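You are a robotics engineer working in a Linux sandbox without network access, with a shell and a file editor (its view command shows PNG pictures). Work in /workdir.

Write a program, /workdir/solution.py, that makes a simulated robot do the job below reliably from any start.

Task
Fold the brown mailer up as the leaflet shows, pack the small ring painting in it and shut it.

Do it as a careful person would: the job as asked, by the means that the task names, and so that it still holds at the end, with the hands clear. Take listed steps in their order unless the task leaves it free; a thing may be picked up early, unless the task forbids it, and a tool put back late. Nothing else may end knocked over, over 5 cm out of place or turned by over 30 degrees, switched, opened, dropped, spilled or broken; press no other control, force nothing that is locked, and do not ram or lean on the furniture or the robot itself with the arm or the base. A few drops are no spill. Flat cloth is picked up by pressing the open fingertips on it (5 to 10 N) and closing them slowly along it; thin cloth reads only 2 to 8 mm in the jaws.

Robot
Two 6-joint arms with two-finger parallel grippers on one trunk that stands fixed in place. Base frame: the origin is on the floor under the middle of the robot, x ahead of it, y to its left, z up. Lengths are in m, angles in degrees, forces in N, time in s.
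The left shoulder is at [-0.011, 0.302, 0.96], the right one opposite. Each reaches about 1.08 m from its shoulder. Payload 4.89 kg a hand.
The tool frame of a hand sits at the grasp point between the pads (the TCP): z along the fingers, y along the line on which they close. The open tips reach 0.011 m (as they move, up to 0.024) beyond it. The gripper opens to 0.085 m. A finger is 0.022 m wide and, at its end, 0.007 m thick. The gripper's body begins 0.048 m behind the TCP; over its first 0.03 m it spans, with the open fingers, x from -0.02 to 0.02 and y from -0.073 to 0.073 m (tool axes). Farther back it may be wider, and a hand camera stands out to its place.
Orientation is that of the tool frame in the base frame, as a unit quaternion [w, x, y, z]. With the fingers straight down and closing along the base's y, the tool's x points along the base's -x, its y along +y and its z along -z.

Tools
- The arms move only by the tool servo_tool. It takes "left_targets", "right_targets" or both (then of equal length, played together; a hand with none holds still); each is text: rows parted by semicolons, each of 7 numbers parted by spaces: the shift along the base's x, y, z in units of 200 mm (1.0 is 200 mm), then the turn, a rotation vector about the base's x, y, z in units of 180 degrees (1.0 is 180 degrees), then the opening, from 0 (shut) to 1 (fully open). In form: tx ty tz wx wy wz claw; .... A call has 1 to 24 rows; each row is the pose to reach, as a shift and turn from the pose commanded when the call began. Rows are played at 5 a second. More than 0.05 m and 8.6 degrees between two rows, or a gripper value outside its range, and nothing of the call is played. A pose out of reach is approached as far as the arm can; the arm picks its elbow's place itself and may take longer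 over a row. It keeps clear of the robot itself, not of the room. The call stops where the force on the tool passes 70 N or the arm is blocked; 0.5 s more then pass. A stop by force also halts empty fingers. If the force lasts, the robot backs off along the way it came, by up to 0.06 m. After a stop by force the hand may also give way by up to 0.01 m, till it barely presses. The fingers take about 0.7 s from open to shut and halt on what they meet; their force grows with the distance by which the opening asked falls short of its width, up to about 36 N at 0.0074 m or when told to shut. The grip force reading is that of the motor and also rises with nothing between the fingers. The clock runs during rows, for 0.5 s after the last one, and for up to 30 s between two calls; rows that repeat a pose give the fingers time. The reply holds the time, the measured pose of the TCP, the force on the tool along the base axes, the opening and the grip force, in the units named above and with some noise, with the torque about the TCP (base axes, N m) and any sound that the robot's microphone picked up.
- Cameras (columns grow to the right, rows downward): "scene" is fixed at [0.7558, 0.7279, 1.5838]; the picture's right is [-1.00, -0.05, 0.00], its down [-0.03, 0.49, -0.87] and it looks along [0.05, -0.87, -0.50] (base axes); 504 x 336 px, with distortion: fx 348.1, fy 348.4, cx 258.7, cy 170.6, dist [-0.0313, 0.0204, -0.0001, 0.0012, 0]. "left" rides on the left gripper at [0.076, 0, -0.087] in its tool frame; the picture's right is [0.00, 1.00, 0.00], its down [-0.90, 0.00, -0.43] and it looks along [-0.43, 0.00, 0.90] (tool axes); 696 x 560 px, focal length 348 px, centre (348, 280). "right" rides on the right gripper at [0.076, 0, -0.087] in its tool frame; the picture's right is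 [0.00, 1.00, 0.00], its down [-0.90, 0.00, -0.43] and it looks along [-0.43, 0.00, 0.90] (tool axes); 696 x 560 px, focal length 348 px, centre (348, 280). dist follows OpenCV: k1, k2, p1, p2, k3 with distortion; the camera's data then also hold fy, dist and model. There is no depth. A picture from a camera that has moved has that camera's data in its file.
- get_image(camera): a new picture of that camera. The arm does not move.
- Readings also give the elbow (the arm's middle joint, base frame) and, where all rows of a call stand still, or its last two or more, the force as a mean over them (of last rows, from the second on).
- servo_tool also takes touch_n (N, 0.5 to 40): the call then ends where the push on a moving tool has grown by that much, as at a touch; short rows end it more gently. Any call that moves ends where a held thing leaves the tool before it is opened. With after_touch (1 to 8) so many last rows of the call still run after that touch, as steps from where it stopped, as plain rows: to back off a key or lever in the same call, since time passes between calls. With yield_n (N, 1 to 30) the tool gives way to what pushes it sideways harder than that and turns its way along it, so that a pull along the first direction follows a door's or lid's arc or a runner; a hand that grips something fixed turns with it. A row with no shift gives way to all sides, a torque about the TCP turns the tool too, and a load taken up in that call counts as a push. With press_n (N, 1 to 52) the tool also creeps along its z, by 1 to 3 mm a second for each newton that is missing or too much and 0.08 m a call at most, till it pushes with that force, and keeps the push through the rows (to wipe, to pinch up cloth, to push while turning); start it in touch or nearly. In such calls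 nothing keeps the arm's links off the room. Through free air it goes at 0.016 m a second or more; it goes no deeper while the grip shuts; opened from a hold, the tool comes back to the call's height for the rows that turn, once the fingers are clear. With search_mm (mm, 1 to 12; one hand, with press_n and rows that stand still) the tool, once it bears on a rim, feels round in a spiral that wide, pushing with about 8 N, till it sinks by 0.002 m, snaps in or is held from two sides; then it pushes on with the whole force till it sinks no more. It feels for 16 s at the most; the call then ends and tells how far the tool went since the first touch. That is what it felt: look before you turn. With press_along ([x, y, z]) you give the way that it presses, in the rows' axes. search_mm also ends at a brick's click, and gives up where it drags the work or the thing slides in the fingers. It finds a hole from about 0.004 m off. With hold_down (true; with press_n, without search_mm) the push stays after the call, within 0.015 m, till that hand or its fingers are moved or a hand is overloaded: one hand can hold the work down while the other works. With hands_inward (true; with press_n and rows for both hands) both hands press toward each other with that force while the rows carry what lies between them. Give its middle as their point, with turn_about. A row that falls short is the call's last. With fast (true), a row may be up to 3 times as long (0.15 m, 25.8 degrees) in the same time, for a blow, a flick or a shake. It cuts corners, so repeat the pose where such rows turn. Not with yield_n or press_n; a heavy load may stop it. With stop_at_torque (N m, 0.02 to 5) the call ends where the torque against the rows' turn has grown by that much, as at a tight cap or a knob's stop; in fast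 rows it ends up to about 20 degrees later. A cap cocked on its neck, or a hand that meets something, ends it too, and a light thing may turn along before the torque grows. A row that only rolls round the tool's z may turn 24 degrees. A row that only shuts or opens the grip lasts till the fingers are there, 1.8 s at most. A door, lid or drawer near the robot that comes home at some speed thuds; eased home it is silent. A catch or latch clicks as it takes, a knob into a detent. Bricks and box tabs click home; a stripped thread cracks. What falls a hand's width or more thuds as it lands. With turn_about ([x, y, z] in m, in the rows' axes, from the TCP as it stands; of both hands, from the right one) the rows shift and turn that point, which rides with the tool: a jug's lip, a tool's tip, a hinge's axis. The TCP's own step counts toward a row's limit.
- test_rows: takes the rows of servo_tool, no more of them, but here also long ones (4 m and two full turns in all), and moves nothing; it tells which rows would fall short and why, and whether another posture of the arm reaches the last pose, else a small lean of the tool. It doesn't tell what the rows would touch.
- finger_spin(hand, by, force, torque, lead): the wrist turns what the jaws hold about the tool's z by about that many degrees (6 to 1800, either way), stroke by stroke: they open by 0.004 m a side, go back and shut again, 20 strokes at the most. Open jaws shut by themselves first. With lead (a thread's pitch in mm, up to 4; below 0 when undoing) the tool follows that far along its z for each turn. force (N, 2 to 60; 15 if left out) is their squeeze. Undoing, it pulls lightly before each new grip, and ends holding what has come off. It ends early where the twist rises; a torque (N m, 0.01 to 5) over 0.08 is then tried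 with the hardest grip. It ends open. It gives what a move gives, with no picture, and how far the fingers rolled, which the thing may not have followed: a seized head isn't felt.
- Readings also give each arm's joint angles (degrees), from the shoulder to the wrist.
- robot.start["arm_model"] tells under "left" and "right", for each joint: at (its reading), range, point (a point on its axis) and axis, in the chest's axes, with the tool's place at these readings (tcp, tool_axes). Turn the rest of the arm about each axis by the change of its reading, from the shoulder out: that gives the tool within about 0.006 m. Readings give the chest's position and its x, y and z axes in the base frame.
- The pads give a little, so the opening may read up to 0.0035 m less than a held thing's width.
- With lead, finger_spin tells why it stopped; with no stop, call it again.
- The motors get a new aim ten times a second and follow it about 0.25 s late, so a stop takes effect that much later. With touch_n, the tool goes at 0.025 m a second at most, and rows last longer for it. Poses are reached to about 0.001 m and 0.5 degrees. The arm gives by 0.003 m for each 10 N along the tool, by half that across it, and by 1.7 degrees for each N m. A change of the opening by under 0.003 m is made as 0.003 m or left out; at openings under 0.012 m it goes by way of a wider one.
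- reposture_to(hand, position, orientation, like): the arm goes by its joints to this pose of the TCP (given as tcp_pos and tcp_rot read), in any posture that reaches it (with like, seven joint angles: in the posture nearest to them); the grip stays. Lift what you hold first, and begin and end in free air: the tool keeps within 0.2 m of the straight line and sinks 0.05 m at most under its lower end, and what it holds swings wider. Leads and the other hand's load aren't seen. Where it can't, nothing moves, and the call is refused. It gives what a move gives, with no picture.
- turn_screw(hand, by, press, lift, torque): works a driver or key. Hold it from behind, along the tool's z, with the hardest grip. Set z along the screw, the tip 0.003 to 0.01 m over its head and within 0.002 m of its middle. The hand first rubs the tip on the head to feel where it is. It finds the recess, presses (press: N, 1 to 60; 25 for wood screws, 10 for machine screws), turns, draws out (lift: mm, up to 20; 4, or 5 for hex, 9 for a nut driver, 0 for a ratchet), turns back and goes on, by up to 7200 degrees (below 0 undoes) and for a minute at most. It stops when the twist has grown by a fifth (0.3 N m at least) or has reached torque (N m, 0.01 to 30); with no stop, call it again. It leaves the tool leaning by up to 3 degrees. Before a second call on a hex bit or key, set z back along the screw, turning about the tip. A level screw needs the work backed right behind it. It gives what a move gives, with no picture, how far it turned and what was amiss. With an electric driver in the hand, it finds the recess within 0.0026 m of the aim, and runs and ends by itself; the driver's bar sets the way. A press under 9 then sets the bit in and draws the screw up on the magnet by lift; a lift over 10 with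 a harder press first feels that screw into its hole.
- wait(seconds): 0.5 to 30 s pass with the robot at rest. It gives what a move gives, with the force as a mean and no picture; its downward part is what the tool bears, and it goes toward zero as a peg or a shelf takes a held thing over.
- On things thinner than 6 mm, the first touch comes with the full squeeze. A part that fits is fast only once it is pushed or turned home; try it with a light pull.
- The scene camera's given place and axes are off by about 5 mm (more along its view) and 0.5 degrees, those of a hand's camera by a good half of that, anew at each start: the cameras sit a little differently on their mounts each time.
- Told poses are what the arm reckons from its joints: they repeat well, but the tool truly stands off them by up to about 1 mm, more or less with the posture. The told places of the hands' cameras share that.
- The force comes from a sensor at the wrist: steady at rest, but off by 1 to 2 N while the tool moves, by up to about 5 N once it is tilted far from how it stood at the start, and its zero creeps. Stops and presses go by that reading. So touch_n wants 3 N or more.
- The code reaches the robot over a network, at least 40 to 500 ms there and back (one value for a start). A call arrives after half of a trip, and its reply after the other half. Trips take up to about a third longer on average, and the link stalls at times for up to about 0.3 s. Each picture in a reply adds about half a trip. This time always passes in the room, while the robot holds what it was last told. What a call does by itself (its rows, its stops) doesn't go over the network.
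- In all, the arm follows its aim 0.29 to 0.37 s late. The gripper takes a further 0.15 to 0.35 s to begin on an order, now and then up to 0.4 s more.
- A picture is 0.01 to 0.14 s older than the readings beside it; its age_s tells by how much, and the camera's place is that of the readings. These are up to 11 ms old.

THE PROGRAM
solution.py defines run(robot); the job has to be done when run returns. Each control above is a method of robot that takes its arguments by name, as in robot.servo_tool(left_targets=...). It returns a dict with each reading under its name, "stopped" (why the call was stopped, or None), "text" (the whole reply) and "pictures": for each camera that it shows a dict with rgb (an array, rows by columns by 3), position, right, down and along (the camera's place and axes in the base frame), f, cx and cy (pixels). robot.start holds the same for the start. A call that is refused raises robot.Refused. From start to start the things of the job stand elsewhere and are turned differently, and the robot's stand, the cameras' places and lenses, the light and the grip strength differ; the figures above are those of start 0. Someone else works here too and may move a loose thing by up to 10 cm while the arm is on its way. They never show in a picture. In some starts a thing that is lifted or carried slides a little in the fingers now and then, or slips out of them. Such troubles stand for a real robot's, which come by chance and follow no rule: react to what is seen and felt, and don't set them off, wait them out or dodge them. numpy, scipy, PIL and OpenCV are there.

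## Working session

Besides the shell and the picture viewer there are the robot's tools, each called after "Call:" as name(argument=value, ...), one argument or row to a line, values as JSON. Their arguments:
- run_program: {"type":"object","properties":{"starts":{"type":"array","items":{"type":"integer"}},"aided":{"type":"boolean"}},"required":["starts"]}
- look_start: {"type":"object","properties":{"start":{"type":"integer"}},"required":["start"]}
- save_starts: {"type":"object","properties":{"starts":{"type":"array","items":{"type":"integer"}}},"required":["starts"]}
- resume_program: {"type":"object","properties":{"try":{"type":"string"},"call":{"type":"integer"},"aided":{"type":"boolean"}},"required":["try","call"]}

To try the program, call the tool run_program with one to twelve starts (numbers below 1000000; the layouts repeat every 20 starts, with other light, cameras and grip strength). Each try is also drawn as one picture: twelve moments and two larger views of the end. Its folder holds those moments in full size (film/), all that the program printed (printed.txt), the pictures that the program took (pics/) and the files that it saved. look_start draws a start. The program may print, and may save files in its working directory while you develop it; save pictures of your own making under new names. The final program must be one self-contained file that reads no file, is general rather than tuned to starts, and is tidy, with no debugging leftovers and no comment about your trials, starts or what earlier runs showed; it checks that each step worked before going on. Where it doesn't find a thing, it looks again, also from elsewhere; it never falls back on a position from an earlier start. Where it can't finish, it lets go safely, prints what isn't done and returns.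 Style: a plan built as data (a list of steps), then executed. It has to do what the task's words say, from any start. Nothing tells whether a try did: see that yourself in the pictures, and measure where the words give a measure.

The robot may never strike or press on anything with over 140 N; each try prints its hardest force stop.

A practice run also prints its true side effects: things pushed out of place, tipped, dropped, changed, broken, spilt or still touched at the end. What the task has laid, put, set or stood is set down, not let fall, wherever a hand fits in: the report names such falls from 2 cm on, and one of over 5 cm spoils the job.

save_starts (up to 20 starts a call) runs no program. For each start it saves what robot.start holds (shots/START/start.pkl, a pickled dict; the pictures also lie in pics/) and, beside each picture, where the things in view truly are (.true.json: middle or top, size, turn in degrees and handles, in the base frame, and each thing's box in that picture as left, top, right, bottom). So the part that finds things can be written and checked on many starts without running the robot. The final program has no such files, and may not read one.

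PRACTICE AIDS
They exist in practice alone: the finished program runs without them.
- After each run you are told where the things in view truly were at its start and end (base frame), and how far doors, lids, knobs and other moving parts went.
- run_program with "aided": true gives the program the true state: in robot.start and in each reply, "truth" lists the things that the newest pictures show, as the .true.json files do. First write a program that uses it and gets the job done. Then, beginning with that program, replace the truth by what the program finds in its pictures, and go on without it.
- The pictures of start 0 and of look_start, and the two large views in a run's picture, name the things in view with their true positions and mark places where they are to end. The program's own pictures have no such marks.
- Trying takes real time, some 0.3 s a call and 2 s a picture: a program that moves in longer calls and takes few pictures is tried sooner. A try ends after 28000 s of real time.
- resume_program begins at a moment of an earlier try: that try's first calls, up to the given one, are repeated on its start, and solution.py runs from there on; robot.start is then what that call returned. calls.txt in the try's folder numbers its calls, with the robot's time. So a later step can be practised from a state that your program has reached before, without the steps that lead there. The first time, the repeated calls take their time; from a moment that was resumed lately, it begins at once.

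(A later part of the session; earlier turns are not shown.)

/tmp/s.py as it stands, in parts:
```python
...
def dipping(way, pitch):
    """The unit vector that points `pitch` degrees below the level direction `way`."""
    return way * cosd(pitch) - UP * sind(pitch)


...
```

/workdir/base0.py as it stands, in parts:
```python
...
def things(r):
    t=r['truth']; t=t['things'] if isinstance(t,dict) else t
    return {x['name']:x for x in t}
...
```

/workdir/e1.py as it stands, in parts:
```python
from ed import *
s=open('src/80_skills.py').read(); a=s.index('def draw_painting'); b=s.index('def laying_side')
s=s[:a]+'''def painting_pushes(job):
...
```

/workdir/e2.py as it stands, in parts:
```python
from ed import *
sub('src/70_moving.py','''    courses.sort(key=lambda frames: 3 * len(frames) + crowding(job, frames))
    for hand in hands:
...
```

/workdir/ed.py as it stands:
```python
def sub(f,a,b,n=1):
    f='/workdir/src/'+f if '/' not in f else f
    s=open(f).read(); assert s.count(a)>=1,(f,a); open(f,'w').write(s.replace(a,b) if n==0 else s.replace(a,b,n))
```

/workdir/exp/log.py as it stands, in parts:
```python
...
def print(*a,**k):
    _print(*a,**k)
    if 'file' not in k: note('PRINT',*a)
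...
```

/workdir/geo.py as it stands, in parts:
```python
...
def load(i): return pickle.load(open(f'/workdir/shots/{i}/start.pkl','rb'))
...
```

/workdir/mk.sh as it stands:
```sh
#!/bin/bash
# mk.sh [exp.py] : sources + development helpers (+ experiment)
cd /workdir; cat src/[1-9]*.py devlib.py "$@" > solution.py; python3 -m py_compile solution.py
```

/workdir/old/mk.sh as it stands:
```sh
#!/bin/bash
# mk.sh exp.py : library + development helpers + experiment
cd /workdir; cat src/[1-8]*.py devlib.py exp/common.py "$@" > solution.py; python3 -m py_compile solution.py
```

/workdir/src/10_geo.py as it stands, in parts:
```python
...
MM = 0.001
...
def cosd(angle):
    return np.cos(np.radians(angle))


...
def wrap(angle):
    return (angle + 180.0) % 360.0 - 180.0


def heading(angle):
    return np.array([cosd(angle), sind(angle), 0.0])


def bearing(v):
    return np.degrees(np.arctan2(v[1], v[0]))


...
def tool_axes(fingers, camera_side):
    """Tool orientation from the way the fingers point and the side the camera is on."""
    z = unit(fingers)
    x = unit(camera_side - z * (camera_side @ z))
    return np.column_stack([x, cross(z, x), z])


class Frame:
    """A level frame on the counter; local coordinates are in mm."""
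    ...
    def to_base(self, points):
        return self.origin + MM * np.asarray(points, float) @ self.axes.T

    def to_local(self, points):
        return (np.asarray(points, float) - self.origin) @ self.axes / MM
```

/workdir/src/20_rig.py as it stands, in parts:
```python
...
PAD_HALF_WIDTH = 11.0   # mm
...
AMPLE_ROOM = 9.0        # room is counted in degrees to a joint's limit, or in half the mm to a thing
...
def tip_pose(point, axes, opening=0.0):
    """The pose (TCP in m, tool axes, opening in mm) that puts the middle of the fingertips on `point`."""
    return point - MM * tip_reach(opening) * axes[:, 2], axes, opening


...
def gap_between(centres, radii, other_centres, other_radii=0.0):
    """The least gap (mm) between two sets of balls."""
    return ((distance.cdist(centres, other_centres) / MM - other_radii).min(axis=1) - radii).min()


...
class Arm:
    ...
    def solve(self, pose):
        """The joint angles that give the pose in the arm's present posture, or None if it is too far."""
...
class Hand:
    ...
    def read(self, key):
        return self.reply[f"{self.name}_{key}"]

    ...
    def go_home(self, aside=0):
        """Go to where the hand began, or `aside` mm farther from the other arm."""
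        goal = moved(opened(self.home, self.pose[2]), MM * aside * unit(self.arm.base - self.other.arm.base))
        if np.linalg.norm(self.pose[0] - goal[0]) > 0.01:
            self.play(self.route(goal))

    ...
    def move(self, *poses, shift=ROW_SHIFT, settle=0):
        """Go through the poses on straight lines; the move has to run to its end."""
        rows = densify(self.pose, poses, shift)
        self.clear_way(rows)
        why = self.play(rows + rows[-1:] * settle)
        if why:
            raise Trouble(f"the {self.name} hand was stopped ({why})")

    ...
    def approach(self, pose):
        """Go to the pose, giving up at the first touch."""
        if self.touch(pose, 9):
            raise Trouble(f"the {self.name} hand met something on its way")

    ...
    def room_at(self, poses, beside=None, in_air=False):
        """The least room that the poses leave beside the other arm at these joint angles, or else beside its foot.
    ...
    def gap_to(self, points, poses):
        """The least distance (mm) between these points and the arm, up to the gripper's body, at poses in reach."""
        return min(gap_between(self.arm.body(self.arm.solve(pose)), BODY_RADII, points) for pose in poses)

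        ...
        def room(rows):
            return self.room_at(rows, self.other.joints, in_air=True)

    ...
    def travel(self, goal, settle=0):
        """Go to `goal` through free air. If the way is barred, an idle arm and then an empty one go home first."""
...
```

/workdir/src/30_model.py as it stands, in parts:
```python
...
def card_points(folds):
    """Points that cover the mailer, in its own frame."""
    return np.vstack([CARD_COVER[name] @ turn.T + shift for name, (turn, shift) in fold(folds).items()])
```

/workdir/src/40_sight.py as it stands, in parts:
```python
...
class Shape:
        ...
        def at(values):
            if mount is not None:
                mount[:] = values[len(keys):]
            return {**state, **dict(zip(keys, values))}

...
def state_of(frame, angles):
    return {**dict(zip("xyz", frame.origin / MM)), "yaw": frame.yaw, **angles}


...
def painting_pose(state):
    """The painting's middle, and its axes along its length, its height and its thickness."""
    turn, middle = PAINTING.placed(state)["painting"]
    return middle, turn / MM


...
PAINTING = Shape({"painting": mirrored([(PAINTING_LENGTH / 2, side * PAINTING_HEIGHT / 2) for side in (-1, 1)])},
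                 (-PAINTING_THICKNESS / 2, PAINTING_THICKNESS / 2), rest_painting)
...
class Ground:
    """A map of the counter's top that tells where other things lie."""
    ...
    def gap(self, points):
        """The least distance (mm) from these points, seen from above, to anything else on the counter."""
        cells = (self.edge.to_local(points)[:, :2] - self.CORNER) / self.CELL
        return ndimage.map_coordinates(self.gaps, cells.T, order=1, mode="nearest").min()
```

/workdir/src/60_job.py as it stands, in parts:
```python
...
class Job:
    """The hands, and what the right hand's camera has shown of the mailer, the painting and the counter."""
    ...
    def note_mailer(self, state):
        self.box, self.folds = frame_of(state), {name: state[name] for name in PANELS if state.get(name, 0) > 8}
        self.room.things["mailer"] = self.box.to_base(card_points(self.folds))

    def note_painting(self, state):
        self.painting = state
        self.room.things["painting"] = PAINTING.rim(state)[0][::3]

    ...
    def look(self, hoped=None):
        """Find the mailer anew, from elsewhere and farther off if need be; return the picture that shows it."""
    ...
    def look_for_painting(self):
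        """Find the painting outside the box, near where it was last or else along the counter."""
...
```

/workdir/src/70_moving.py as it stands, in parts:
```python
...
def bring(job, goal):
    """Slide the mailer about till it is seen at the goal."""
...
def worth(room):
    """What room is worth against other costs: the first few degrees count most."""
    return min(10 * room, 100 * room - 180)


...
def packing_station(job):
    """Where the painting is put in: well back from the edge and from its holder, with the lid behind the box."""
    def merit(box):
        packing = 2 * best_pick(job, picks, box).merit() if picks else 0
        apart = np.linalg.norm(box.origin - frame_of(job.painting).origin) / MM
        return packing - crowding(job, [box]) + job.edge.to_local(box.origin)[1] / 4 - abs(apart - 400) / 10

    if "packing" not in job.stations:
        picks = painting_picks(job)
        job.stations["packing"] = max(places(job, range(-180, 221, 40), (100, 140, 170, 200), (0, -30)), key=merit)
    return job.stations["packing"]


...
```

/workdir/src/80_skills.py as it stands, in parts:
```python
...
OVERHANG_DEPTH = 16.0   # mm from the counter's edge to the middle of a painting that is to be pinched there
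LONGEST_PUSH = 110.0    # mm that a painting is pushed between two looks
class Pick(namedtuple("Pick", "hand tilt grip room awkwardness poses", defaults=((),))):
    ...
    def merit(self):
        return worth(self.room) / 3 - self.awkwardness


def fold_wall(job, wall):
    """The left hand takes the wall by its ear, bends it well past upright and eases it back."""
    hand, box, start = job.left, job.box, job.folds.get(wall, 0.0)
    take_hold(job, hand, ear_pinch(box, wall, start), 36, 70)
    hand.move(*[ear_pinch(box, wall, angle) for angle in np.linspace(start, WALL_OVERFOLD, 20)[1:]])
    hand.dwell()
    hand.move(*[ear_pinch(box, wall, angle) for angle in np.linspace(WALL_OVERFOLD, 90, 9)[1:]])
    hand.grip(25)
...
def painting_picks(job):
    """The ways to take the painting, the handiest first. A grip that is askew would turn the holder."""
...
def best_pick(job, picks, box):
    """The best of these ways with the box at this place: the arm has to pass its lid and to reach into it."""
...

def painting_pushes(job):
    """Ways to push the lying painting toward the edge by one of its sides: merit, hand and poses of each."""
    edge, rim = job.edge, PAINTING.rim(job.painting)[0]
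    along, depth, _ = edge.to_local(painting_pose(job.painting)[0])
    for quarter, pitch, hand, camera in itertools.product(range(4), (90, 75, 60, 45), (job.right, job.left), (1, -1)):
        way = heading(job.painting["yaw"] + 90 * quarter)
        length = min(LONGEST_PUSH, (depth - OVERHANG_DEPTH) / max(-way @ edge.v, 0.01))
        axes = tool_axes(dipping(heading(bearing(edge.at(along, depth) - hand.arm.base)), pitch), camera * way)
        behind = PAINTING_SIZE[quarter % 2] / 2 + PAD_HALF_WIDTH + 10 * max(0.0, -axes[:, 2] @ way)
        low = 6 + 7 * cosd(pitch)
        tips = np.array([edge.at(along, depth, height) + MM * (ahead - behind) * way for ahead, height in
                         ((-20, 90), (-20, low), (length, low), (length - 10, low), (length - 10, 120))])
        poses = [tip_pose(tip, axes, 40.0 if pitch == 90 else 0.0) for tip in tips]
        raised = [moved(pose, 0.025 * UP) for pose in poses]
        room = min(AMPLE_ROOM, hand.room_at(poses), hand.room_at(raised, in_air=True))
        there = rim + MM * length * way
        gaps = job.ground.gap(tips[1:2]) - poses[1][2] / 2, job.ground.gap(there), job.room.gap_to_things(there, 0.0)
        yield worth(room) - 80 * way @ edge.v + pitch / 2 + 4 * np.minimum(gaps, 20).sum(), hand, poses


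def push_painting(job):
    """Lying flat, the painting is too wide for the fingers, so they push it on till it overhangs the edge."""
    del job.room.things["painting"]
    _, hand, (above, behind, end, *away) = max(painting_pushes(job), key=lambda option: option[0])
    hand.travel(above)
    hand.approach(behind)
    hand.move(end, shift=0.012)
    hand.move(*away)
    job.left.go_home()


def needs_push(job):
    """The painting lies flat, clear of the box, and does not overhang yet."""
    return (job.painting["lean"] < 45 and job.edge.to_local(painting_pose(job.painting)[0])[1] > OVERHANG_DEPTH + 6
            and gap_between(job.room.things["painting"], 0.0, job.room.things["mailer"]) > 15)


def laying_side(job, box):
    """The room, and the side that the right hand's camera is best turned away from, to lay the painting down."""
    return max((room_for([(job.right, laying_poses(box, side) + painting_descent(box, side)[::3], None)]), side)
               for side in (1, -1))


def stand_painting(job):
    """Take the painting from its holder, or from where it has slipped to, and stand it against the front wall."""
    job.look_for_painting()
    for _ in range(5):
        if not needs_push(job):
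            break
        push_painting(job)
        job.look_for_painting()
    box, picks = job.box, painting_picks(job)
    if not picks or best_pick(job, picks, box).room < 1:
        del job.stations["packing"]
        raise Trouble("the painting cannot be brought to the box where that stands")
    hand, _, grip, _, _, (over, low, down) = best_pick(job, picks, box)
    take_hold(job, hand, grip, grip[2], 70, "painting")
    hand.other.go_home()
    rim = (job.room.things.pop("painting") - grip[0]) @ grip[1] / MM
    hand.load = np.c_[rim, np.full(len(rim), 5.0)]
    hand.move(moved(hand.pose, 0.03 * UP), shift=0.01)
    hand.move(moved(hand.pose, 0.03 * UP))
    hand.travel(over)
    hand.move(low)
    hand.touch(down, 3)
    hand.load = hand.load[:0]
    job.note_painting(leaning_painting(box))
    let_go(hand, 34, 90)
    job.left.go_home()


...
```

```bash
cd /workdir && head -60 runs/123_start213/log.txt; cat exp/log.py
```

```text
STEP 8 stand the painting in the box calls 179
  180 t481 r view_of/travel/send [ -31.1 -135.4  352.9] w85.2 [0.2 0.3 0.7]  
 pic 26 look_for_painting 
  182 t483 r view_of/travel/send [-37.9 -80.7 352.8] w85.2 [ 0.3 -0.1  0.4]  
 pic 27 look_for_painting 
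  PAINT 40% lean 14 heel 0 err [ 14.7   8.9 -21.7] y9.1 tilt 148
  184 t487 r view_of/travel/send [-24.5 -59.7 268.2] w85.2 [ 0.2 -0.1  1. ]  
 pic 28 look_for_painting 
  186 t489 r view_of/travel/send [-24.2 -10.5 267.6] w85.2 [0.2 0.6 0.5]  
 pic 29 look_for_painting 
  PAINT 42% lean 13 heel 0 err [-10.3  18.5 -22.4] y-90.0 tilt 148
PRINT stand the painting in the box: the painting cannot be brought to the box where that stands
  188 t496 r view_of/travel/send [ 60.4 -86.8 347.3] w85.2 [0.  0.5 1.5]  
 pic 30 look 
  SEE 72% err [ 0.4 -0.3  0.2] y0.3 moved [3. 1.] y0 
  PACKED None
  190 t500 r close_in/travel/send [ -0.1 -61.4  79.5] w31.5 [0.6 0.3 1. ]  
  191 t502 r approach/touch/send [ -0.1 -61.5  25.4] w31.5 [0.4 0.3 1.1]  
  192 t505 r shut_on/grip/send [  0.  -61.6  24.4] w2.7 [0.5 0.1 1.2]  
  193 t508 r stroke/move/send [220.7  56.4  24.2] w2.7 [0.6 0.2 1. ]  
  194 t510 r let_go/grip/send [ -0.1 -61.3  24.8] w30.9 [0.2 0.1 0.7]  
  195 t511 r let_go/move/send [ -0.1 -61.5  79.9] w30.9 [0.4 0.3 0.5]  
  196 t514 r view_of/travel/send [ -0.1 -39.6 365. ] w85.2 [ 0.4 -0.   0.5]  
 pic 31 look 
  SEE 93% err [ 0.3 -0.3  0.2] y-0.1 moved [-0. -1.] y-0 
  198 t517 r view_of/travel/send [-319.8  -93.3  241.6] w85.2 [0.6 0.2 2. ]  
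 pic 32 look_for_painting 
  200 t520 r view_of/travel/send [-212.8   47.9  242.2] w85.2 [ 0.6 -0.8  0.4]  
 pic 33 look_for_painting 
  PAINT 76% lean 0 heel 0 err [ 0.6 -0.4  0.7] y0.5 tilt 180
  202 t525 r push_painting/travel/send [-264.8  -15.3   90. ] w0.0 [ 0.1 -0.4  1.2]  
  203 t529 r approach/touch/send [-264.9  -15.3   10.7] w0.0 [0.1 0.2 1.1]  
  204 t532 r push_painting/move/send [-382.2   40.    11.1] w0.0 [ 1.3 -0.1  2. ]  
  205 t533 r push_painting/move/send [-373.8   36.1  119.9] w0.0 [0.6 0.1 1.6]  
  206 t535 r view_of/travel/send [-282.8  -42.   257.4] w84.9 [0.4 0.1 1.1]  
 pic 34 look_for_painting 
  208 t537 r view_of/travel/send [-258.5    1.6  257.3] w84.9 [-0.1 -0.   0.5]  
 pic 35 look_for_painting 
  PAINT 71% lean 0 heel 0
  210 t542 r view_of/travel/send [-339.1  -28.3  232.1] w84.9 [0.6 0.5 1.2]  
 pic 36 look_for_painting 
  212 t544 r view_of/travel/send [-302.2   36.9  232.3] w84.9 [ 0.3 -0.3  1. ]  
 pic 37 look_for_painting 
  PAINT 60% lean 0 heel 0
  214 t551 r push_painting/travel/send [-408.3  141.4   90.1] w0.0 [0.2 0.1 1.3] the right forearm leant on something, up to 32 N: 
  215 t555 r approach/touch/send [-407.7  141.2   10.4] w0.0 [0.3 0.  1.6] the right forearm leant on something, up to 12 N: 
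  216 t558 r push_painting/move/send [-466.1   25.2   11.2] w0.0 [0.4 1.1 1.1]  
  217 t560 r push_painting/move/send [-461.2   33.4  119.4] w0.0 [0.2 0.4 0.8]  
  218 t563 r view_of/travel/send [-339.   -28.8  232.5] w85.2 [0.2 0.5 1.1]  
 pic 38 look_for_painting 
  220 t565 r view_of/travel/send [-301.7   36.6  232.4] w85.2 [ 0.1 -0.2  0.9]  
 pic 39 look_for_painting 
  PAINT 63% lean 0 heel 0
  222 t570 r view_of/travel/send [-385.5  -80.9  232.2] w85.2 [0.6 0.5 0.8]  
 pic 40 look_for_painting 
  224 t571 r view_of/travel/send [-371.4  -45.9  232.6] w85.2 [ 0.4 -0.6  0.7]  
 pic 41 look_for_painting 
  PAINT 51% lean 0 heel 0
  226 t575 l travel/go_home/send [-290.1 -731.8  286.1] w20.1 [0.1 0.  0.1]  
  227 t578 r travel/go_home/send [  72.7 -229.4  290.3] w85.2 [0.3 0.  0.5]  

# ---- development: logging
ONLY[:]=[]
NAMES={'front':'front wall','back':'back wall','lid':'lid','flap':'tuck flap'}
for _s,_n in ((1,'right'),(-1,'left')):
    for _a,_b in (('front ear','front ear'),('back ear','back ear'),('outer','outer wall'),('top','wall top'),('inner','inner wall'),('wing','lid wing')): NAMES[_a,_s]=_n+' '+_b
def truefolds(r):
    T=things(r); return {k:T['brown mailer '+n]['now'] for k,n in NAMES.items() if 'brown mailer '+n in T}
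DEV=dict(step='',n=0,truth=None,calls=0)
def note(*a):
    with open('log.txt','a') as f: print(*a,file=f)
def keep_state(job):
    return dict(box=job.box,folds=dict(job.folds),painting=job.painting,locked=dict(job.locked),edge=job.room.edge,things=dict(job.room.things),ground=job.ground,stations=dict(job.stations),felt=job.height_felt)
def plain(x):
    if isinstance(x,Frame): return ('Frame',x.origin,x.yaw)
    if isinstance(x,Ground): return ('Ground',x.edge.origin,x.edge.yaw,x.gaps)
    if isinstance(x,dict): return {k:plain(v) for k,v in x.items()}
    return x
def unplain(x):
    if isinstance(x,tuple) and x and isinstance(x[0],str) and x[0]=='Frame': return Frame(*x[1:])
    if isinstance(x,tuple) and x and isinstance(x[0],str) and x[0]=='Ground':
        g=Ground.__new__(Ground); g.edge=Frame(*x[1:3]); g.gaps=x[3]; return g
    if isinstance(x,dict): return {k:unplain(v) for k,v in x.items()}
    return x
def _picture(job):
    import sys
    hand=job.right
    r=job.robot.get_image(camera=hand.name); pic=r['pictures'][hand.name]; DEV['truth']=r; DEV['calls']+=1
    f=sys._getframe(1); tag=f.f_code.co_name; tag=f.f_back.f_code.co_name if tag=='view_of' else tag
    st=keep_state(job); st.pop('ground'); st.pop('things')
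    e=dict(pic=dict(pic),truth=r.get('truth'),hand=hand.name,tag=tag,step=DEV['step'],mount=hand.mount.copy(),brown=job.right.brown,state=plain(st),t=max(h.reply['t'] for h in (job.left,job.right)),
           L={k:v for k,v in job.left.reply.items() if k.startswith('left_')},R={k:v for k,v in job.right.reply.items() if k.startswith('right_')})
    pickle.dump(e,open('p%03d.pkl'%DEV['n'],'wb')); 
    T=things(r) if r.get('truth') else {}
    note(' pic %d %s'%(DEV['n'],tag),angles(r) if T and tag=='look' and DEV.get('angles') else ''); DEV['n']+=1
    return View(pic,hand)
Job.picture=_picture
class Spy:
    def __init__(s,robot): s.robot=robot; s.start=robot.start; s.Refused=robot.Refused; s.get_image=robot.get_image; s.wait=robot.wait; s.test_rows=robot.test_rows; s.job=None
    def servo_tool(s,**kw):
        import sys
        r=s.robot.servo_tool(**kw); DEV['calls']+=1; n='left' if 'left_targets' in kw else 'right'; f=sys._getframe(1); names=[]
        while f and len(names)<5: names.append(f.f_code.co_name+(':%d'%f.f_lineno if len(names)>=1 else '')); f=f.f_back
        names=[x for x in names if not x.startswith(('play','_carry','carry_out','run'))]
        h=getattr(s.job,n); old=h.reply; h.reply=r; b=s.job.box; F=h.force; t=h.tip; w=h.width; h.reply=old
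        extra={k:v for k,v in r.items() if ('reach' in k or not k.startswith(('left','right','chest'))) and k not in('text','t','truth','pictures','stopped') and not k.startswith(('hardest','stops so'))}
        note('  %d t%.0f %s'%(DEV['calls'],r['t'],n[0]),'/'.join(x.split(':')[0] for x in names[:3][::-1]),b.to_local(t).round(1) if b else '','w%.1f'%w,(F@b.axes).round(1) if b else '',' '.join((k[:50]+':'+str(v)[:90*('reach' in k or 'heard' in k)]) for k,v in extra.items()),(r['stopped'] or '')[:70]*(not extra))
        if any(p in x for p in DEV.get('peek',()) for x in names):
            T={}
            for c in DEV.get('cams',('right',)): T.update(things(s.robot.get_image(camera=c))); DEV['calls']+=1
            q={'truth':list(T.values())}; note('      ',angles(q).split('([')[0],'box %s %.1f tilt %s'%(b.to_local(truebox(q).origin)[:2].round(1),wrap(truebox(q).yaw-b.yaw),T['brown mailer'].get('tilt')) if 'brown mailer' in T else '',
                 (b.to_local(T['small ring painting']['centre']).round(0),T['small ring painting']['tilt']) if 'small ring painting' in T and 'painting' in DEV['step'][1] else '')
        return r
_carry_out=carry_out
def carry_out(job,step):
    i=PLAN.index(step); DEV['step']=(i,step.name); note('STEP',i,step.name,'calls',DEV['calls'])
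    pickle.dump(dict(state=plain(keep_state(job)),calls=DEV['calls'],n=DEV['n'],hands={h.name:dict(pose=h.pose,home=h.home,mount=h.mount,brown=h.brown) for h in (job.left,job.right)},
                     model={k:job.robot.start[k] for k in ('arm_model','chest position')}),open('step%02d.pkl'%i,'wb'))
    if i>=DEV.get('stop',99): return True
    return _carry_out(job,step)
_print=print
def print(*a,**k):
    _print(*a,**k)
    if 'file' not in k: note('PRINT',*a)
_Job_init=Job.__init__
def _init(job,robot):
    spy=Spy(robot); spy.job=job
    if 'resume' in DEV:
        S=pickle.load(open('/workdir/runs/%s/step%02d.pkl'%DEV['resume'],'rb')); r=robot.wait(seconds=0.5); spy.start={**r,**S['model']}
    _Job_init(job,spy)
    if 'resume' in DEV:
        s=unplain(S['state']); job.box,job.folds,job.painting,job.locked,job.room.edge,job.room.things,job.ground,job.stations,job.height_felt=[s[k] for k in ('box','folds','painting','locked','edge','things','ground','stations','felt')]
        for h in (job.left,job.right): h.__dict__.update({k:v for k,v in S['hands'][h.name].items() if k!='pose' or not DEV.get('later')}); h.home_joints=h.arm.solve(h.home)
        if DEV.get('later'): q=unplain(pickle.load(open('/workdir/runs/%s/p%03d.pkl'%(DEV['resume'][0],DEV['later']),'rb'))['state']); job.stations=q['stations']; job.note_mailer(state_of(q['box'],q['folds'])); job.room.things.pop('painting')
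        DEV['calls']=S['calls']+1; DEV['n']=S['n']
        global carry_out
        inner=carry_out; carry_out=lambda job,step: True if PLAN.index(step)<DEV['resume'][1] else inner(job,step)
Job.__init__=_init

def short(k): return k if isinstance(k,str) else {'front ear':'fe','back ear':'be'}.get(k[0],k[0])+'+-'[k[1]<0]
def _T():
    r=DEV['truth']; return things(r) if r and r.get('truth') else {}
_find_mailer=find_mailer
def find_mailer(view,evidence,last,hoped,locked,turns):
    st,share=_find_mailer(view,evidence,last,hoped,locked,turns); txt=''; tf={}
    if 'brown mailer' in _T():
        b=truebox(DEV['truth']); tf=truefolds(DEV['truth']); txt='err %s y%.1f'%(b.to_local(frame_of(st).origin).round(1),wrap(st['yaw']-b.yaw))
    note('  SEE %.0f%%'%(100*share),txt,'moved %s y%.0f'%(frame_of(last).to_local(frame_of(st).origin)[:2].round(0),wrap(st['yaw']-last['yaw'])),
         ' '.join('%s %.0f%s'%(short(k),a,'/%.0f'%tf[k] if k in tf else '') for k,a in st.items() if k in PANELS and k not in locked))
    return st,share
_agreement=agreement
def agreement(*a):
    x=_agreement(*a); note('  AGREE %.0f%%'%(100*x)); return x
def _perr(st):
    p=_T().get('small ring painting')
    return None if st is None else 'lean %.0f heel %.0f'%(st['lean'],st['heel'])+(' err %s y%.1f tilt %s'%(Frame(p['centre'],p['yaw']).to_local(painting_pose(st)[0]).round(1),wrap(2*(st['yaw']-p['yaw']))/2,p['tilt']) if p else '')
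_find_painting,_find_packed=find_painting,find_packed
def find_painting(*a):
    st,share=_find_painting(*a); note('  PAINT %.0f%%'%(100*share),_perr(st)); return st,share
def find_packed(*a):
    st=_find_packed(*a); note('  PACKED',_perr(st)); return st
```

```bash
cd /workdir && cat py; cat fake.py | head -120; ls
```

```text
#!/bin/bash
cd /workdir; PYTHONPATH=/workdir:$PYTHONPATH exec python3 "$@"
from lib import *
import sys
class Fake:
    "kinematics only"
    class Refused(Exception): pass
    def __init__(s,k):
        s.start=startdata(k); s.t=0; s.state=dict(s.start); s.calls=0; s.pics=0; s.least={}
        s.arms={n:Arm(s.start['arm_model'][n],np.array(s.start['chest position'])) for n in ('left','right')}
        s.j={n:np.array(s.start[n+'_joint angles'])[s.arms[n].used] for n in s.arms}; s.bad=[]; s.job=None; s.gap=999; s.slack=999; s.cg=999
    def servo_tool(s,**kw):
        r={k:v for k,v in s.state.items() if k.startswith(('left_','right_','chest'))}; r['stopped']=None; s.calls+=1
        for n,a in s.arms.items():
            if n+'_targets' not in kw: continue
            p0,R0,_,_=a.forward(s.j[n]); rows=[[float(x) for x in t.split()] for t in kw[n+'_targets'].split(';')]
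            assert len(rows)<=24
            if kw.get('touch_n',9)<9: rows[-1]=[x*0.5 for x in rows[-1][:6]]+rows[-1][6:]; r['stopped']='touch'
            o='left' if n=='right' else 'right'; ob=s.arms[o].body(s.j[o])
            for x in rows:
                j=a.solve((p0+0.2*np.array(x[:3]),from_rotvec(np.pi*np.array(x[3:6]))@R0))
                if j is None or np.abs(j-s.j[n]).max()>60 or a.slack(j)<-3: r[n+' hand out of reach']='row 1 fake %s'%(None if j is None else j.round()); break
                s.j[n]=j; b=a.body(j); s.sg=min(s.sg,a.gap_to_stand(b[11:],BODY_RADII[11:])); s.ride(n,a,j,b,x[6]); s.og=min(s.og,gap_between(b[26:],BODY_RADII[26:],b[11:18],BODY_RADII[11:18])); s.og2=min(s.og2,gap_between(b[26:29],BODY_RADII[26:29],b[11:18],BODY_RADII[11:18])); s.slack=min(s.slack,a.slack(j)); s.gap=min(s.gap,(distance.cdist(b,ob)/MM-BODY_RADII[:,None]-BODY_RADII).min()); s.cg=min(s.cg,s.job.room.gap_to_counter(b[3:],BODY_RADII[3:])); s.tg=min(s.tg,s.job.room.gap_to_things(b[3:-7],BODY_RADII[3:-7]))
            s.t+=0.2*len(rows)+0.9
            p,R,_,_=a.forward(s.j[n]); q=Rotation.from_matrix(R).as_quat(); w=rows[-1][6]*0.085
            r[n+'_tcp_pos']=p; r[n+'_tcp_rot']=q[[3,0,1,2]]; r[n+'_gripper_width']=max(w,s.thick); r[n+'_joint angles']=np.insert(s.j[n],2,0); r[n+'_ft_force']=[0,0,17]
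        r['heard']='click'; r['t']=s.t; s.state=r; return r
    thick=0.003; held=None; rg=999
    def ride(s,n,a,j,b,w):
        import sys
        f=sys._getframe(2); names=[]
        while f: names.append(f.f_code.co_name); f=f.f_back
        if 'stroke' not in names or w>0.01 or 'travel' in names or 'go_home' in names: s.held=None; return
        p,R,_,_=a.forward(j)
        if s.held is None: s.held=(s.job.room.things['mailer']-p)@R
        s.rg=min(s.rg,(distance.cdist(b[3:-7],p+s.held@R.T).min(axis=1)/MM-BODY_RADII[3:-7]).min())
G=globals()
def survey_(job):
    S=pickle.load(open(f'/workdir/shots/{job.robot.k}/survey.pkl','rb')); job.room.edge=Frame(*S['E']); job.note_mailer(S['box']); job.note_painting({**S['painting'],'heel':0.0})
    job.ground=Ground.__new__(Ground); job.ground.edge=job.edge; job.ground.gaps=S['gaps']; job.height_felt=True; job.robot.job=job
def pic_(job,*a): job.robot.pics+=1
Job.look_for_painting=lambda job: [job.view_of(painting_pose(job.painting)[0],a,380) for a in (-90,0)]
Job.picture=pic_
def rec_(job,view,hoped):
    f={**job.folds,**hoped}
    if ('front ear',1) in f and not any(k[0]=='inner' for k in f): f.update(front=72,back=64)
    job.note_mailer(state_of(job.box,f)); return True
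Job.recognise=rec_
Job.confirm=pic_
_th=take_hold
def take_hold_(job,hand,pose,o,s,thing='mailer'):
    job.robot.thick=0.003 if thing=='mailer' else 0.017; job.robot.who=hand.name[0]; _th(job,hand,pose,o,s,thing)
_st=stroke
def stroke_(job,goal,p):
    a=job.box; job.robot.track=[]; _st(job,goal,p); b=job.box; f=lambda x:'(%d,%d,%d)'%(*job.edge.to_local(x.origin)[:2],wrap(x.yaw-job.edge.yaw))
    job.robot.notes.append(job.robot.who+f(b)+'g%d'%job.ground.gap(job.room.things['mailer']))
import lib
_pp=best_pick
def pp_(job,*a):
    x=_pp(job,*a); job.robot.pick='%s%d/%d room %.0f'%(x[0].name[0],x[1],x[2][2],x.room); return x
lib.best_pick=pp_
_tr=Hand.travel
def travel_(h,goal,*a,**k):
    try: _tr(h,goal,*a,**k)
    except Trouble:
        if os.environ.get('WHY'): explain(h,[h.pose,goal]); explain(h.other,[h.other.pose])
        raise
Hand.travel=travel_
lib.take_hold=take_hold_; lib.stroke=stroke_
def fake(k,upto=99,quiet=False):
    r=Fake(k); r.k=k; r.notes=[]; job=Job(r); survey_(job); t=time.time(); out=[]
    for i,step in enumerate(PLAN[1:upto],1):
        r.gap=r.slack=r.cg=r.tg=r.sg=r.og=r.og2=999; r.thick=0.003
        try:
            if step.station: bring(job,step.station(job))
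            r.tg=999
            step.action(job,*step.arguments); job.look(step.folds)
        except Trouble as e:
            out.append('FAIL %d %s: %s'%(i,step.name,e)); break
        if r.gap<25 or r.slack<3 or r.cg<4: out.append('%d:arms %.0f slack %.0f counter %.0f'%(i,r.gap,r.slack,r.cg))
        if r.tg<(10 if i!=8 else 99): out.append('%d:THING %.0f'%(i,r.tg))
        if r.og<10 or r.og2<36: out.append('%d:OWN %.0f/%.0f'%(i,r.og,r.og2))
        if r.sg<16: out.append('%d:STAND %.0f'%(i,r.sg))
        if r.rg<17: out.append('%d:RIDE %.0f'%(i,r.rg))
        r.rg=999
        if step.action is stand_painting: r.notes.append('P%s'%r.pick)
        if step.action is lay_painting: job.note_painting(state_of(job.box,dict(lean=0,heel=0)))
        if step.action is shut_lid: job.view_of(job.box.at(0, 0, WALL), job.box.yaw - job.edge.yaw + 135, 380, (42, 54)); out.append('cam %s'%job.box.to_local(job.right.pose[0]+job.right.pose[1]@CAMERA_PLACE).round())
    print(k,'t=%.0f calls %d pics %d cpu %.0f'%(r.t,r.calls,r.pics,time.time()-t),' '.join(r.notes),'|','; '.join(out),flush=True)
    return job
if __name__=='__main__':
    for k in map(int,sys.argv[1:]): fake(k)
__pycache__
bak
base0.py
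carry.py
carry2.py
carryall.sh
coll.py
devlib.py
e.py
e1.py
e2.py
e_.py
ed.py
edge0.py
edges.json
exp
fa.sh
fake.py
fakeall.sh
g1.py
g2.py
geo.py
gm.py
l8.sh
lg.sh
lib.py
lp.sh
mk.sh
mont.py
n9.py
o1.txt
o2.txt
old
ov.py
pics
pm.py
pv.py
py
q.py
q1.py
q2.py
q3.py
q4.py
runs
s13a.py
s15.py
s9.py
s9b.py
s9c.py
s9d.py
s9e.py
s9f.py
s9g.py
s9h.py
s9v.py
sg.sh
shots
solution.py
src
start0
t.py
t1.py
v
vc.py
vl.py
vl2.py
vm.py
vn.py
vp.py
vp2.py
vp3.py
vp4.py
vp5.py
vpq.py
vq.py
vs.py
vt.py
zoom.py
```

```bash
cd /workdir && cat lib.py; cat > pq.py <<'EOF'
from lib import *
import sys
run,n=sys.argv[1],int(sys.argv[2])
def unplain(x):
    if isinstance(x,tuple) and x and isinstance(x[0],str) and x[0]=='Frame': return Frame(*x[1:])
    if isinstance(x,tuple) and x and isinstance(x[0],str) and x[0]=='Ground':
        g=Ground.__new__(Ground); g.edge=Frame(*x[1:3]); g.gaps=x[3]; return g
    if isinstance(x,dict): return {k:unplain(v) for k,v in x.items()}
    return x
S=pickle.load(open(f'runs/{run}/step08.pkl','rb')); P=pickle.load(open(f'runs/{run}/p%03d.pkl'%n,'rb'))
class R: pass
r=R(); r.start={**P['L'],**P['R'],**S['model']}
job=Job(r); s=unplain(S['state']); q=unplain(P['state'])
job.room.edge=s['edge']; job.ground=s['ground']; job.note_mailer(state_of(q['box'],q['folds'])); job.painting=q['painting']
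for h in (job.left,job.right): h.home=S['hands'][h.name]['home']; h.home_joints=h.arm.solve(h.home)
E=job.edge
print('box',E.to_local(job.box.origin).round(),wrap(job.box.yaw-E.yaw),'painting',E.to_local(painting_pose(job.painting)[0]).round(),wrap(job.painting['yaw']-E.yaw))
for m,h,poses in sorted(painting_pushes(job),key=lambda o:-o[0])[:14]:
    try: g=h.gap_to(job.room.things['mailer'],poses)
    except Exception: g=np.nan
    print('%.0f'%m,h.name,E.to_local(poses[1][0]).round(),E.to_local(poses[2][0]).round(),'pitch %.0f'%np.degrees(np.arcsin(-poses[1][1][2,2])),'room %.1f'%h.room_at(poses),'gap %.0f'%g)
EOF
./py pq.py 123_start213 34; ./py pq.py 123_start213 38;  ./py pq.py 123_start213 42
```

```text
import glob
for _f in sorted(glob.glob('/workdir/src/[1-9]*.py'))+['/workdir/devlib.py']: exec(compile(open(_f).read(),_f,'exec'))
class Still:
    def __init__(s,k): s.start=startdata(k)
def hands(k):
    r=Still(k); room=Room(); L=Hand(r,'left',room); R=Hand(r,'right',room); L.other=R; R.other=L; return r,room,L,R
def overlay(view,rgb,shape,state,evidence=None):
    im=np.clip(rgb[...,::-1]*min(2.2,200/np.percentile(rgb,95)),0,255).astype(np.uint8).copy(); im[~view.seen]//=2; im[~view.seen,0]+=60
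    if state:
        ch,px,n=shape.silhouette(view,state); off=find_edges(view,evidence,px,n,3) if evidence is not None else np.zeros(len(px))
        for p,o in zip(px,off): cv2.circle(im,(int(round(p[0])),int(round(p[1]))),1,(0,255,0) if abs(o)<1.5 else (0,0,255),-1)
    return im
def sheet(path,ims,cols,sc=1):
    ims=[cv2.resize(a,None,fx=sc,fy=sc,interpolation=cv2.INTER_AREA) for a in ims]
    while len(ims)%cols: ims.append(ims[0]*0)
    cv2.imwrite(path,np.vstack([np.hstack(ims[i:i+cols]) for i in range(0,len(ims),cols)]))
def logged(run,k):
    "the views that a try logged, with hands that stand as they stood"
    r,room,L,R=hands(k); out=[]
    for e in pickle.load(open(f'/workdir/runs/{run}_start{k}/log.pkl','rb')):
        L.reply,R.reply=e['L'],e['R']; v=View(e['pic'],R if e.get('hand','right')=='right' else L); v.rgb=e['pic']['rgb']; v.truth={'truth':e['truth']}; v.tag=e.get('tag',''); v.entry=e; out.append(v)
    return out,L,R
box [135. 199.   0.] -0.15699873457731428 painting [-215.  226.    8.] 154.45031046195516
189 right [-115.  177.   28.] [-233.  233.   28.] pitch 45 room 10.5 gap 12
189 right [-115.  177.   28.] [-233.  233.   28.] pitch 45 room 7.7 gap 12
186 right [-120.  179.   30.] [-237.  235.   30.] pitch 60 room 27.4 gap 6
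186 right [-120.  179.   30.] [-237.  235.   30.] pitch 60 room 7.6 gap 6
-478 right [-233.  149.   28.] [-177.  267.   28.] pitch 45 room 8.4 gap -10
-481 right [-233.  149.   28.] [-177.  267.   28.] pitch 45 room 8.4 gap -10
-521 right [-292.  261.   28.] [-175.  205.   28.] pitch 45 room 10.5 gap -14
-526 right [-292.  261.   28.] [-175.  205.   28.] pitch 45 room 6.9 gap -14
-1114 right [-168.  286.   28.] [-224.  169.   28.] pitch 45 room 8.4 gap -25
-1116 right [-168.  286.   28.] [-224.  169.   28.] pitch 45 room 8.4 gap -25
-1414 right [-238.  152.   30.] [-181.  269.   30.] pitch 60 room 19.0 gap -27
-1417 right [-238.  152.   30.] [-181.  269.   30.] pitch 60 room 19.0 gap -27
-1999 right [-172.  288.   30.] [-228.  171.   30.] pitch 60 room 19.0 gap -40
-2002 right [-172.  288.   30.] [-228.  171.   30.] pitch 60 room 19.0 gap -40
box [135. 199.   0.] -0.15699873457731428 painting [-307.  274.    8.] 153.362989817909
-1757 right [-258.  333.   28.] [-316.  217.   28.] pitch 45 room 8.3 gap -38
-1759 right [-258.  333.   28.] [-316.  217.   28.] pitch 45 room 8.4 gap -38
-2105 right [-325.  198.   28.] [-267.  314.   28.] pitch 45 room 8.3 gap -40
-2107 right [-325.  198.   28.] [-267.  314.   28.] pitch 45 room 8.4 gap -40
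-inf right [-222.  232.   29.] [-338.  290.   29.] pitch 90 room -inf gap nan
-inf right [-222.  232.   29.] [-338.  290.   29.] pitch 90 room -inf gap nan
-inf left [-222.  232.   29.] [-338.  290.   29.] pitch 90 room -inf gap nan
-inf left [-222.  232.   29.] [-338.  290.   29.] pitch 90 room -inf gap nan
-inf right [-217.  229.   31.] [-333.  287.   31.] pitch 75 room -inf gap nan
-inf right [-217.  229.   31.] [-333.  287.   31.] pitch 75 room -inf gap nan
-inf left [-220.  226.   31.] [-337.  284.   31.] pitch 75 room -inf gap nan
-inf left [-220.  226.   31.] [-337.  284.   31.] pitch 75 room -inf gap nan
-inf right [-212.  226.   30.] [-328.  284.   30.] pitch 60 room -inf gap nan
-inf right [-212.  226.   30.] [-328.  284.   30.] pitch 60 room -inf gap nan
box [135. 199.   0.] -0.15699873457731428 painting [-376.  192.    8.] 114.5913835188419
-inf right [-337.  106.   29.] [-391.  225.   29.] pitch 90 room -inf gap nan
-inf right [-337.  106.   29.] [-391.  225.   29.] pitch 90 room -inf gap nan
-inf left [-337.  106.   29.] [-391.  225.   29.] pitch 90 room -inf gap nan
-inf left [-337.  106.   29.] [-391.  225.   29.] pitch 90 room -inf gap nan
-inf right [-331.  104.   31.] [-385.  222.   31.] pitch 75 room -inf gap nan
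-inf right [-331.  104.   31.] [-385.  222.   31.] pitch 75 room -inf gap nan
-inf left [-335.  101.   31.] [-389.  219.   31.] pitch 75 room -inf gap nan
-inf left [-335.  101.   31.] [-389.  219.   31.] pitch 75 room -inf gap nan
-inf right [-326.  102.   30.] [-380.  220.   30.] pitch 60 room -inf gap nan
-inf right [-326.  102.   30.] [-380.  220.   30.] pitch 60 room -inf gap nan
-inf left [-333.   95.   30.] [-387.  213.   30.] pitch 60 room -inf gap nan
-inf left [-333.   95.   30.] [-387.  213.   30.] pitch 60 room -inf gap nan
-inf right [-321.  100.   28.] [-375.  218.   28.] pitch 45 room -inf gap nan
-inf right [-321.  100.   28.] [-375.  218.   28.] pitch 45 room -inf gap nan
```

```bash
cd /workdir && cat > e.py <<'EOF'
from ed import sub
import re
s=open('src/80_skills.py').read()
a=s.index('def painting_pushes(job):'); b=s.index('def laying_side(job, box):')
new='''def painting_pushes(job):
    """The ways to push the lying painting toward the edge by one of its sides."""
    edge, rim = job.edge, PAINTING.rim(job.painting)[0]
    along, depth, _ = edge.to_local(painting_pose(job.painting)[0])
    for quarter, pitch, hand, camera in itertools.product(range(4), (90, 75, 60, 45), (job.right, job.left), (1, -1)):
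        way = heading(job.painting["yaw"] + 90 * quarter)
        length = min(LONGEST_PUSH, (depth - OVERHANG_DEPTH) / max(-way @ edge.v, 0.01))
        axes = tool_axes(dipping(heading(bearing(edge.at(along, depth) - hand.arm.base)), pitch), camera * way)
        behind = PAINTING_SIZE[quarter % 2] / 2 + PAD_HALF_WIDTH + 10 * max(0.0, -axes[:, 2] @ way)
        low = 6 + 7 * cosd(pitch)
        tips = np.array([edge.at(along, depth, height) + MM * (ahead - behind) * way for ahead, height in
                         ((-20, 90), (-20, low), (length, low), (length - 10, low), (length - 10, 120))])
        poses = [tip_pose(tip, axes, 40.0 if pitch == 90 else 0.0) for tip in tips]
        room, there = min(AMPLE_ROOM, hand.room_at(poses)), rim + MM * length * way
        gaps = job.ground.gap(tips[1:2]) - poses[1][2] / 2, job.ground.gap(there)
        if room > 1:
            yield Push(worth(room) - 80 * way @ edge.v + pitch / 2 + 4 * np.minimum(gaps, 20).sum(),
                       hand, poses, np.vstack([rim, there, tips]))


def needed_push(job):
    """The best push for a painting that lies flat and does not overhang yet, or else None."""
    if job.painting["lean"] > 45 or job.edge.to_local(painting_pose(job.painting)[0])[1] < OVERHANG_DEPTH + 6:
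        return None
    return max(painting_pushes(job), key=lambda push: push.merit, default=None)


def push_painting(job, push):
    """Lying flat, the painting is too wide for the fingers, so they push it on till it overhangs the edge."""
    del job.room.things["painting"]
    above, behind, end, *away = push.poses
    push.hand.travel(above)
    push.hand.approach(behind)
    push.hand.move(end, shift=0.012)
    push.hand.move(*away)
    job.left.go_home()


'''
s=s[:a]+new+s[b:]
open('src/80_skills.py','w').write(s)
sub('src/80_skills.py','''        return worth(self.room) / 3 - self.awkwardness

''','''        return worth(self.room) / 3 - self.awkwardness


class Push(namedtuple("Push", "merit hand poses swept")):
    """A way to push the painting; `swept` are points that it and the fingertips pass."""

    def room_beside(self, card):
        return min(AMPLE_ROOM, self.hand.gap_to(card, self.poses) / 3, gap_between(self.swept, 12.0, card) / 3)

''')
sub('src/80_skills.py','''    for _ in range(5):
        if not needs_push(job):
            break
        push_painting(job)
        job.look_for_painting()
''','''    for _ in range(7):
        push = needed_push(job)
        if push is None:
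            break
        if push.room_beside(job.room.things["mailer"]) > 2:
            push_painting(job, push)
        else:
            del job.stations["packing"]
            job.look()
            bring(job, packing_station(job))
        job.look_for_painting()
''')
sub('src/70_moving.py','''        packing = 2 * best_pick(job, picks, box).merit() if picks else 0
''','''        packing = 2 * best_pick(job, picks, box).merit() if picks else 0
        packing += worth(push.room_beside(box.to_base(card_points(job.folds)))) if push else 0
''')
sub('src/70_moving.py','''        picks = painting_picks(job)
        job.stations''','''        picks, push = painting_picks(job), needed_push(job)
        job.stations''')
EOF
python3 e.py && cat > pq2.py <<'EOF'
exec(open('pq.py').read().split("for m,h,poses")[0])
job.note_painting(job.painting)
for p in sorted(painting_pushes(job),key=lambda o:-o[0])[:8]:
    print('%.0f'%p.merit,p.hand.name,E.to_local(p.poses[1][0]).round(),E.to_local(p.poses[2][0]).round(),'pitch %.0f'%np.degrees(np.arcsin(-p.poses[1][1][2,2])),'beside %.1f'%p.room_beside(job.room.things['mailer']))
t=time.time(); st=packing_station(job); p=needed_push(job); print('station',E.to_local(st.origin).round(),wrap(st.yaw-E.yaw),p and p.room_beside(st.to_base(card_points(job.folds))),time.time()-t)
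EOF
./py pq2.py 123_start213 30; ./py pq2.py 123_start213 34; sed -n '/^class Ground/,/^def /p' src/40_sight.py
```

```text
box [-87. 199.   0.] -30.05513555766214 painting [-223.  248.   18.] -119.02346383322129
317 right [-167.  324.   30.] [-230.  211.   30.] pitch 60 beside -12.1
317 right [-167.  324.   30.] [-230.  211.   30.] pitch 60 beside -12.1
311 right [-280.  279.   28.] [-167.  216.   28.] pitch 45 beside -11.2
303 right [-162.  322.   28.] [-225.  208.   28.] pitch 45 beside -13.2
303 right [-162.  322.   28.] [-225.  208.   28.] pitch 45 beside -13.2
257 right [-280.  279.   28.] [-167.  216.   28.] pitch 45 beside -11.2
210 right [-258.  159.   30.] [-195.  273.   30.] pitch 60 beside -11.6
210 right [-258.  159.   30.] [-195.  273.   30.] pitch 60 beside -11.6
station [133. 100.   0.] -30.0 -4.154262049967596 0.9885566234588623
box [135. 199.   0.] -0.15699873457731428 painting [-215.  226.    8.] 154.45031046195516
339 right [-177.  291.   31.] [-233.  174.   31.] pitch 75 beside -7.5
339 right [-177.  291.   31.] [-233.  174.   31.] pitch 75 beside -7.5
331 right [-172.  288.   30.] [-228.  171.   30.] pitch 60 beside -13.3
331 right [-172.  288.   30.] [-228.  171.   30.] pitch 60 beside -13.3
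318 right [-168.  286.   28.] [-224.  169.   28.] pitch 45 beside -8.3
317 right [-168.  286.   28.] [-224.  169.   28.] pitch 45 beside -8.3
301 right [-292.  261.   28.] [-175.  205.   28.] pitch 45 beside -4.6
280 right [-292.  261.   28.] [-175.  205.   28.] pitch 45 beside -4.7
station [155. 200.   0.] -30.0 7.317233781005778 0.9133200645446777
class Ground:
    """A map of the counter's top that tells where other things lie."""

    CELL = 10.0     # mm
    CORNER = np.array([-700.0, 0.0])

    def __init__(self, edge, views, blank):
        """A shadow or a tall thing hides a cell in some views only, so the views vote."""
        self.edge = edge
        cells = np.moveaxis(np.indices((190, 55)), 0, -1) * self.CELL + self.CORNER
        places = edge.to_base(at_height(cells.reshape(-1, 2), 0.0))
        votes = np.zeros(len(places))
        for view in views:
            free = 1 - cv2.dilate(MAILER.mask(view, blank), np.ones((15, 15), np.uint8))
            votes += sample(cv2.blur(counter_evidence(view), (7, 7)) * free, view.project(places))
        taken = (votes.reshape(cells.shape[:2]) < -0.1) & (cells[..., 1] > 15)
        self.gaps = self.CELL * (ndimage.distance_transform_edt(~ndimage.binary_opening(taken, np.ones((3, 3)))) - 0.5)

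    def gap(self, points):
        """The least distance (mm) from these points, seen from above, to anything else on the counter."""
        cells = (self.edge.to_local(points)[:, :2] - self.CORNER) / self.CELL
        return ndimage.map_coordinates(self.gaps, cells.T, order=1, mode="nearest").min()
```

```bash
cd /workdir && cat > e.py <<'EOF'
from ed import sub
sub('src/80_skills.py','''def needed_push(job):
    """The best push for a painting that lies flat and does not overhang yet, or else None."""
    if job.painting["lean"] > 45 or job.edge.to_local(painting_pose(job.painting)[0])[1] < OVERHANG_DEPTH + 6:
        return None
    return max(painting_pushes(job), key=lambda push: push.merit, default=None)
''','''def needed_pushes(job):
    """The good pushes, the best first, for a painting that lies flat and does not overhang yet."""
    if job.painting["lean"] > 45 or job.edge.to_local(painting_pose(job.painting)[0])[1] < OVERHANG_DEPTH + 6:
        return []
    pushes = sorted(painting_pushes(job), key=lambda push: -push.merit)
    return [push for push in pushes if push.merit > pushes[0].merit - 60]
''')
sub('src/80_skills.py','''        push = needed_push(job)
        if push is None:
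            break
        if push.room_beside(job.room.things["mailer"]) > 2:
            push_painting(job, push)
''','''        pushes = needed_pushes(job)
        if not pushes:
            break
        free = [push for push in pushes if push.room_beside(job.room.things["mailer"]) > 2]
        if free:
            push_painting(job, free[0])
''')
sub('src/70_moving.py','''        packing = 2 * best_pick(job, picks, box).merit() if picks else 0
        packing += worth(push.room_beside(box.to_base(card_points(job.folds)))) if push else 0
''','''        card = box.to_base(card_points(job.folds))
        packing = 2 * best_pick(job, picks, box).merit() if picks else 0
        packing += worth(max(push.room_beside(card) for push in pushes)) if pushes else 0
''')
sub('src/70_moving.py','picks, push = painting_picks(job), needed_push(job)','picks, pushes = painting_picks(job), needed_pushes(job)')
EOF
python3 e.py; sed -i 's/p=needed_push(job);/p=needed_pushes(job);/; s/p and p.room_beside(st.to_base(card_points(job.folds)))/[round(x.room_beside(st.to_base(card_points(job.folds))),1) for x in p]/' pq2.py; ./py pq2.py 123_start213 30 | tail -1; ./py pq2.py 123_start213 34 | tail -1; cat exp/drop2.py; tail -5 solution.py; cat fa.sh
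```

```text
station [133. 200.   0.] -30.0 [np.float64(-13.2), np.float64(-13.2), 9.0, np.float64(-13.4), np.float64(-13.4)] 3.221651315689087
station [115. 200.   0.] -30.0 [np.float64(-0.7), np.float64(-0.7), np.float64(-6.7), np.float64(-6.7), np.float64(-7.6), np.float64(-7.6), 9.0, 9.0] 5.141489267349243
# the painting is let fall while it is on its way to the box, once
_hmove=Hand.travel
def _travel(h,goal,settle=0):
    if len(h.load) and not DEV.get('dropped'):
        DEV['dropped']=True; rows=h.route(goal); part=np.random.default_rng().uniform(*DEV.get('parts',(0.0,0.6))); n=int(len(rows)*part)
        print('DROP after row',n,'of',len(rows))
        h.load=h.load[:0]; h.play(rows[:n]+[opened(r,23) for r in rows[n:n+3]]); h.grip(0); raise Trouble('dropped')
    _hmove(h,goal,settle)
Hand.travel=_travel
def find_painting(*a):
    st,share=_find_painting(*a); note('  PAINT %.0f%%'%(100*share),_perr(st)); return st,share
def find_packed(*a):
    st=_find_packed(*a); note('  PACKED',_perr(st)); return st
DEV.update(stop=10,resume=('120_start213',8),later=31);TRIES=4
./fakeall.sh | sed 's/; 12:arms [12][0-9] slack [0-9]* counter [0-9]*//; s/; cam.*//; s/7:THING -\?[0-9]*; //; s/; 9:THING \(9\|10\)//; s/8:THING [2-9][0-9]//; s/g[0-9][0-9][0-9]//g; s/room 9//'
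```

```bash
cd /workdir && cat exp/x.py; grep -n "DEV.update" solution.py; diff <(cat bak/src_123/[1-9]*.py devlib.py exp/log.py exp/x.py) solution.py | head; ./mk.sh exp/log.py exp/x.py; (bash fa.sh > o_fa.txt 2>&1 &)
```

```text
DEV.update(stop=10,resume=('120_start213',8),later=31);TRIES=4
2149:DEV.update(stop=10,resume=('120_start213',8),later=31);TRIES=4
```

```bash
cd /workdir && sed -i 's/;TRIES=4/;TRIES=4/' exp/x.py && ./mk.sh exp/log.py exp/x.py && echo ok
```

```text
ok
```

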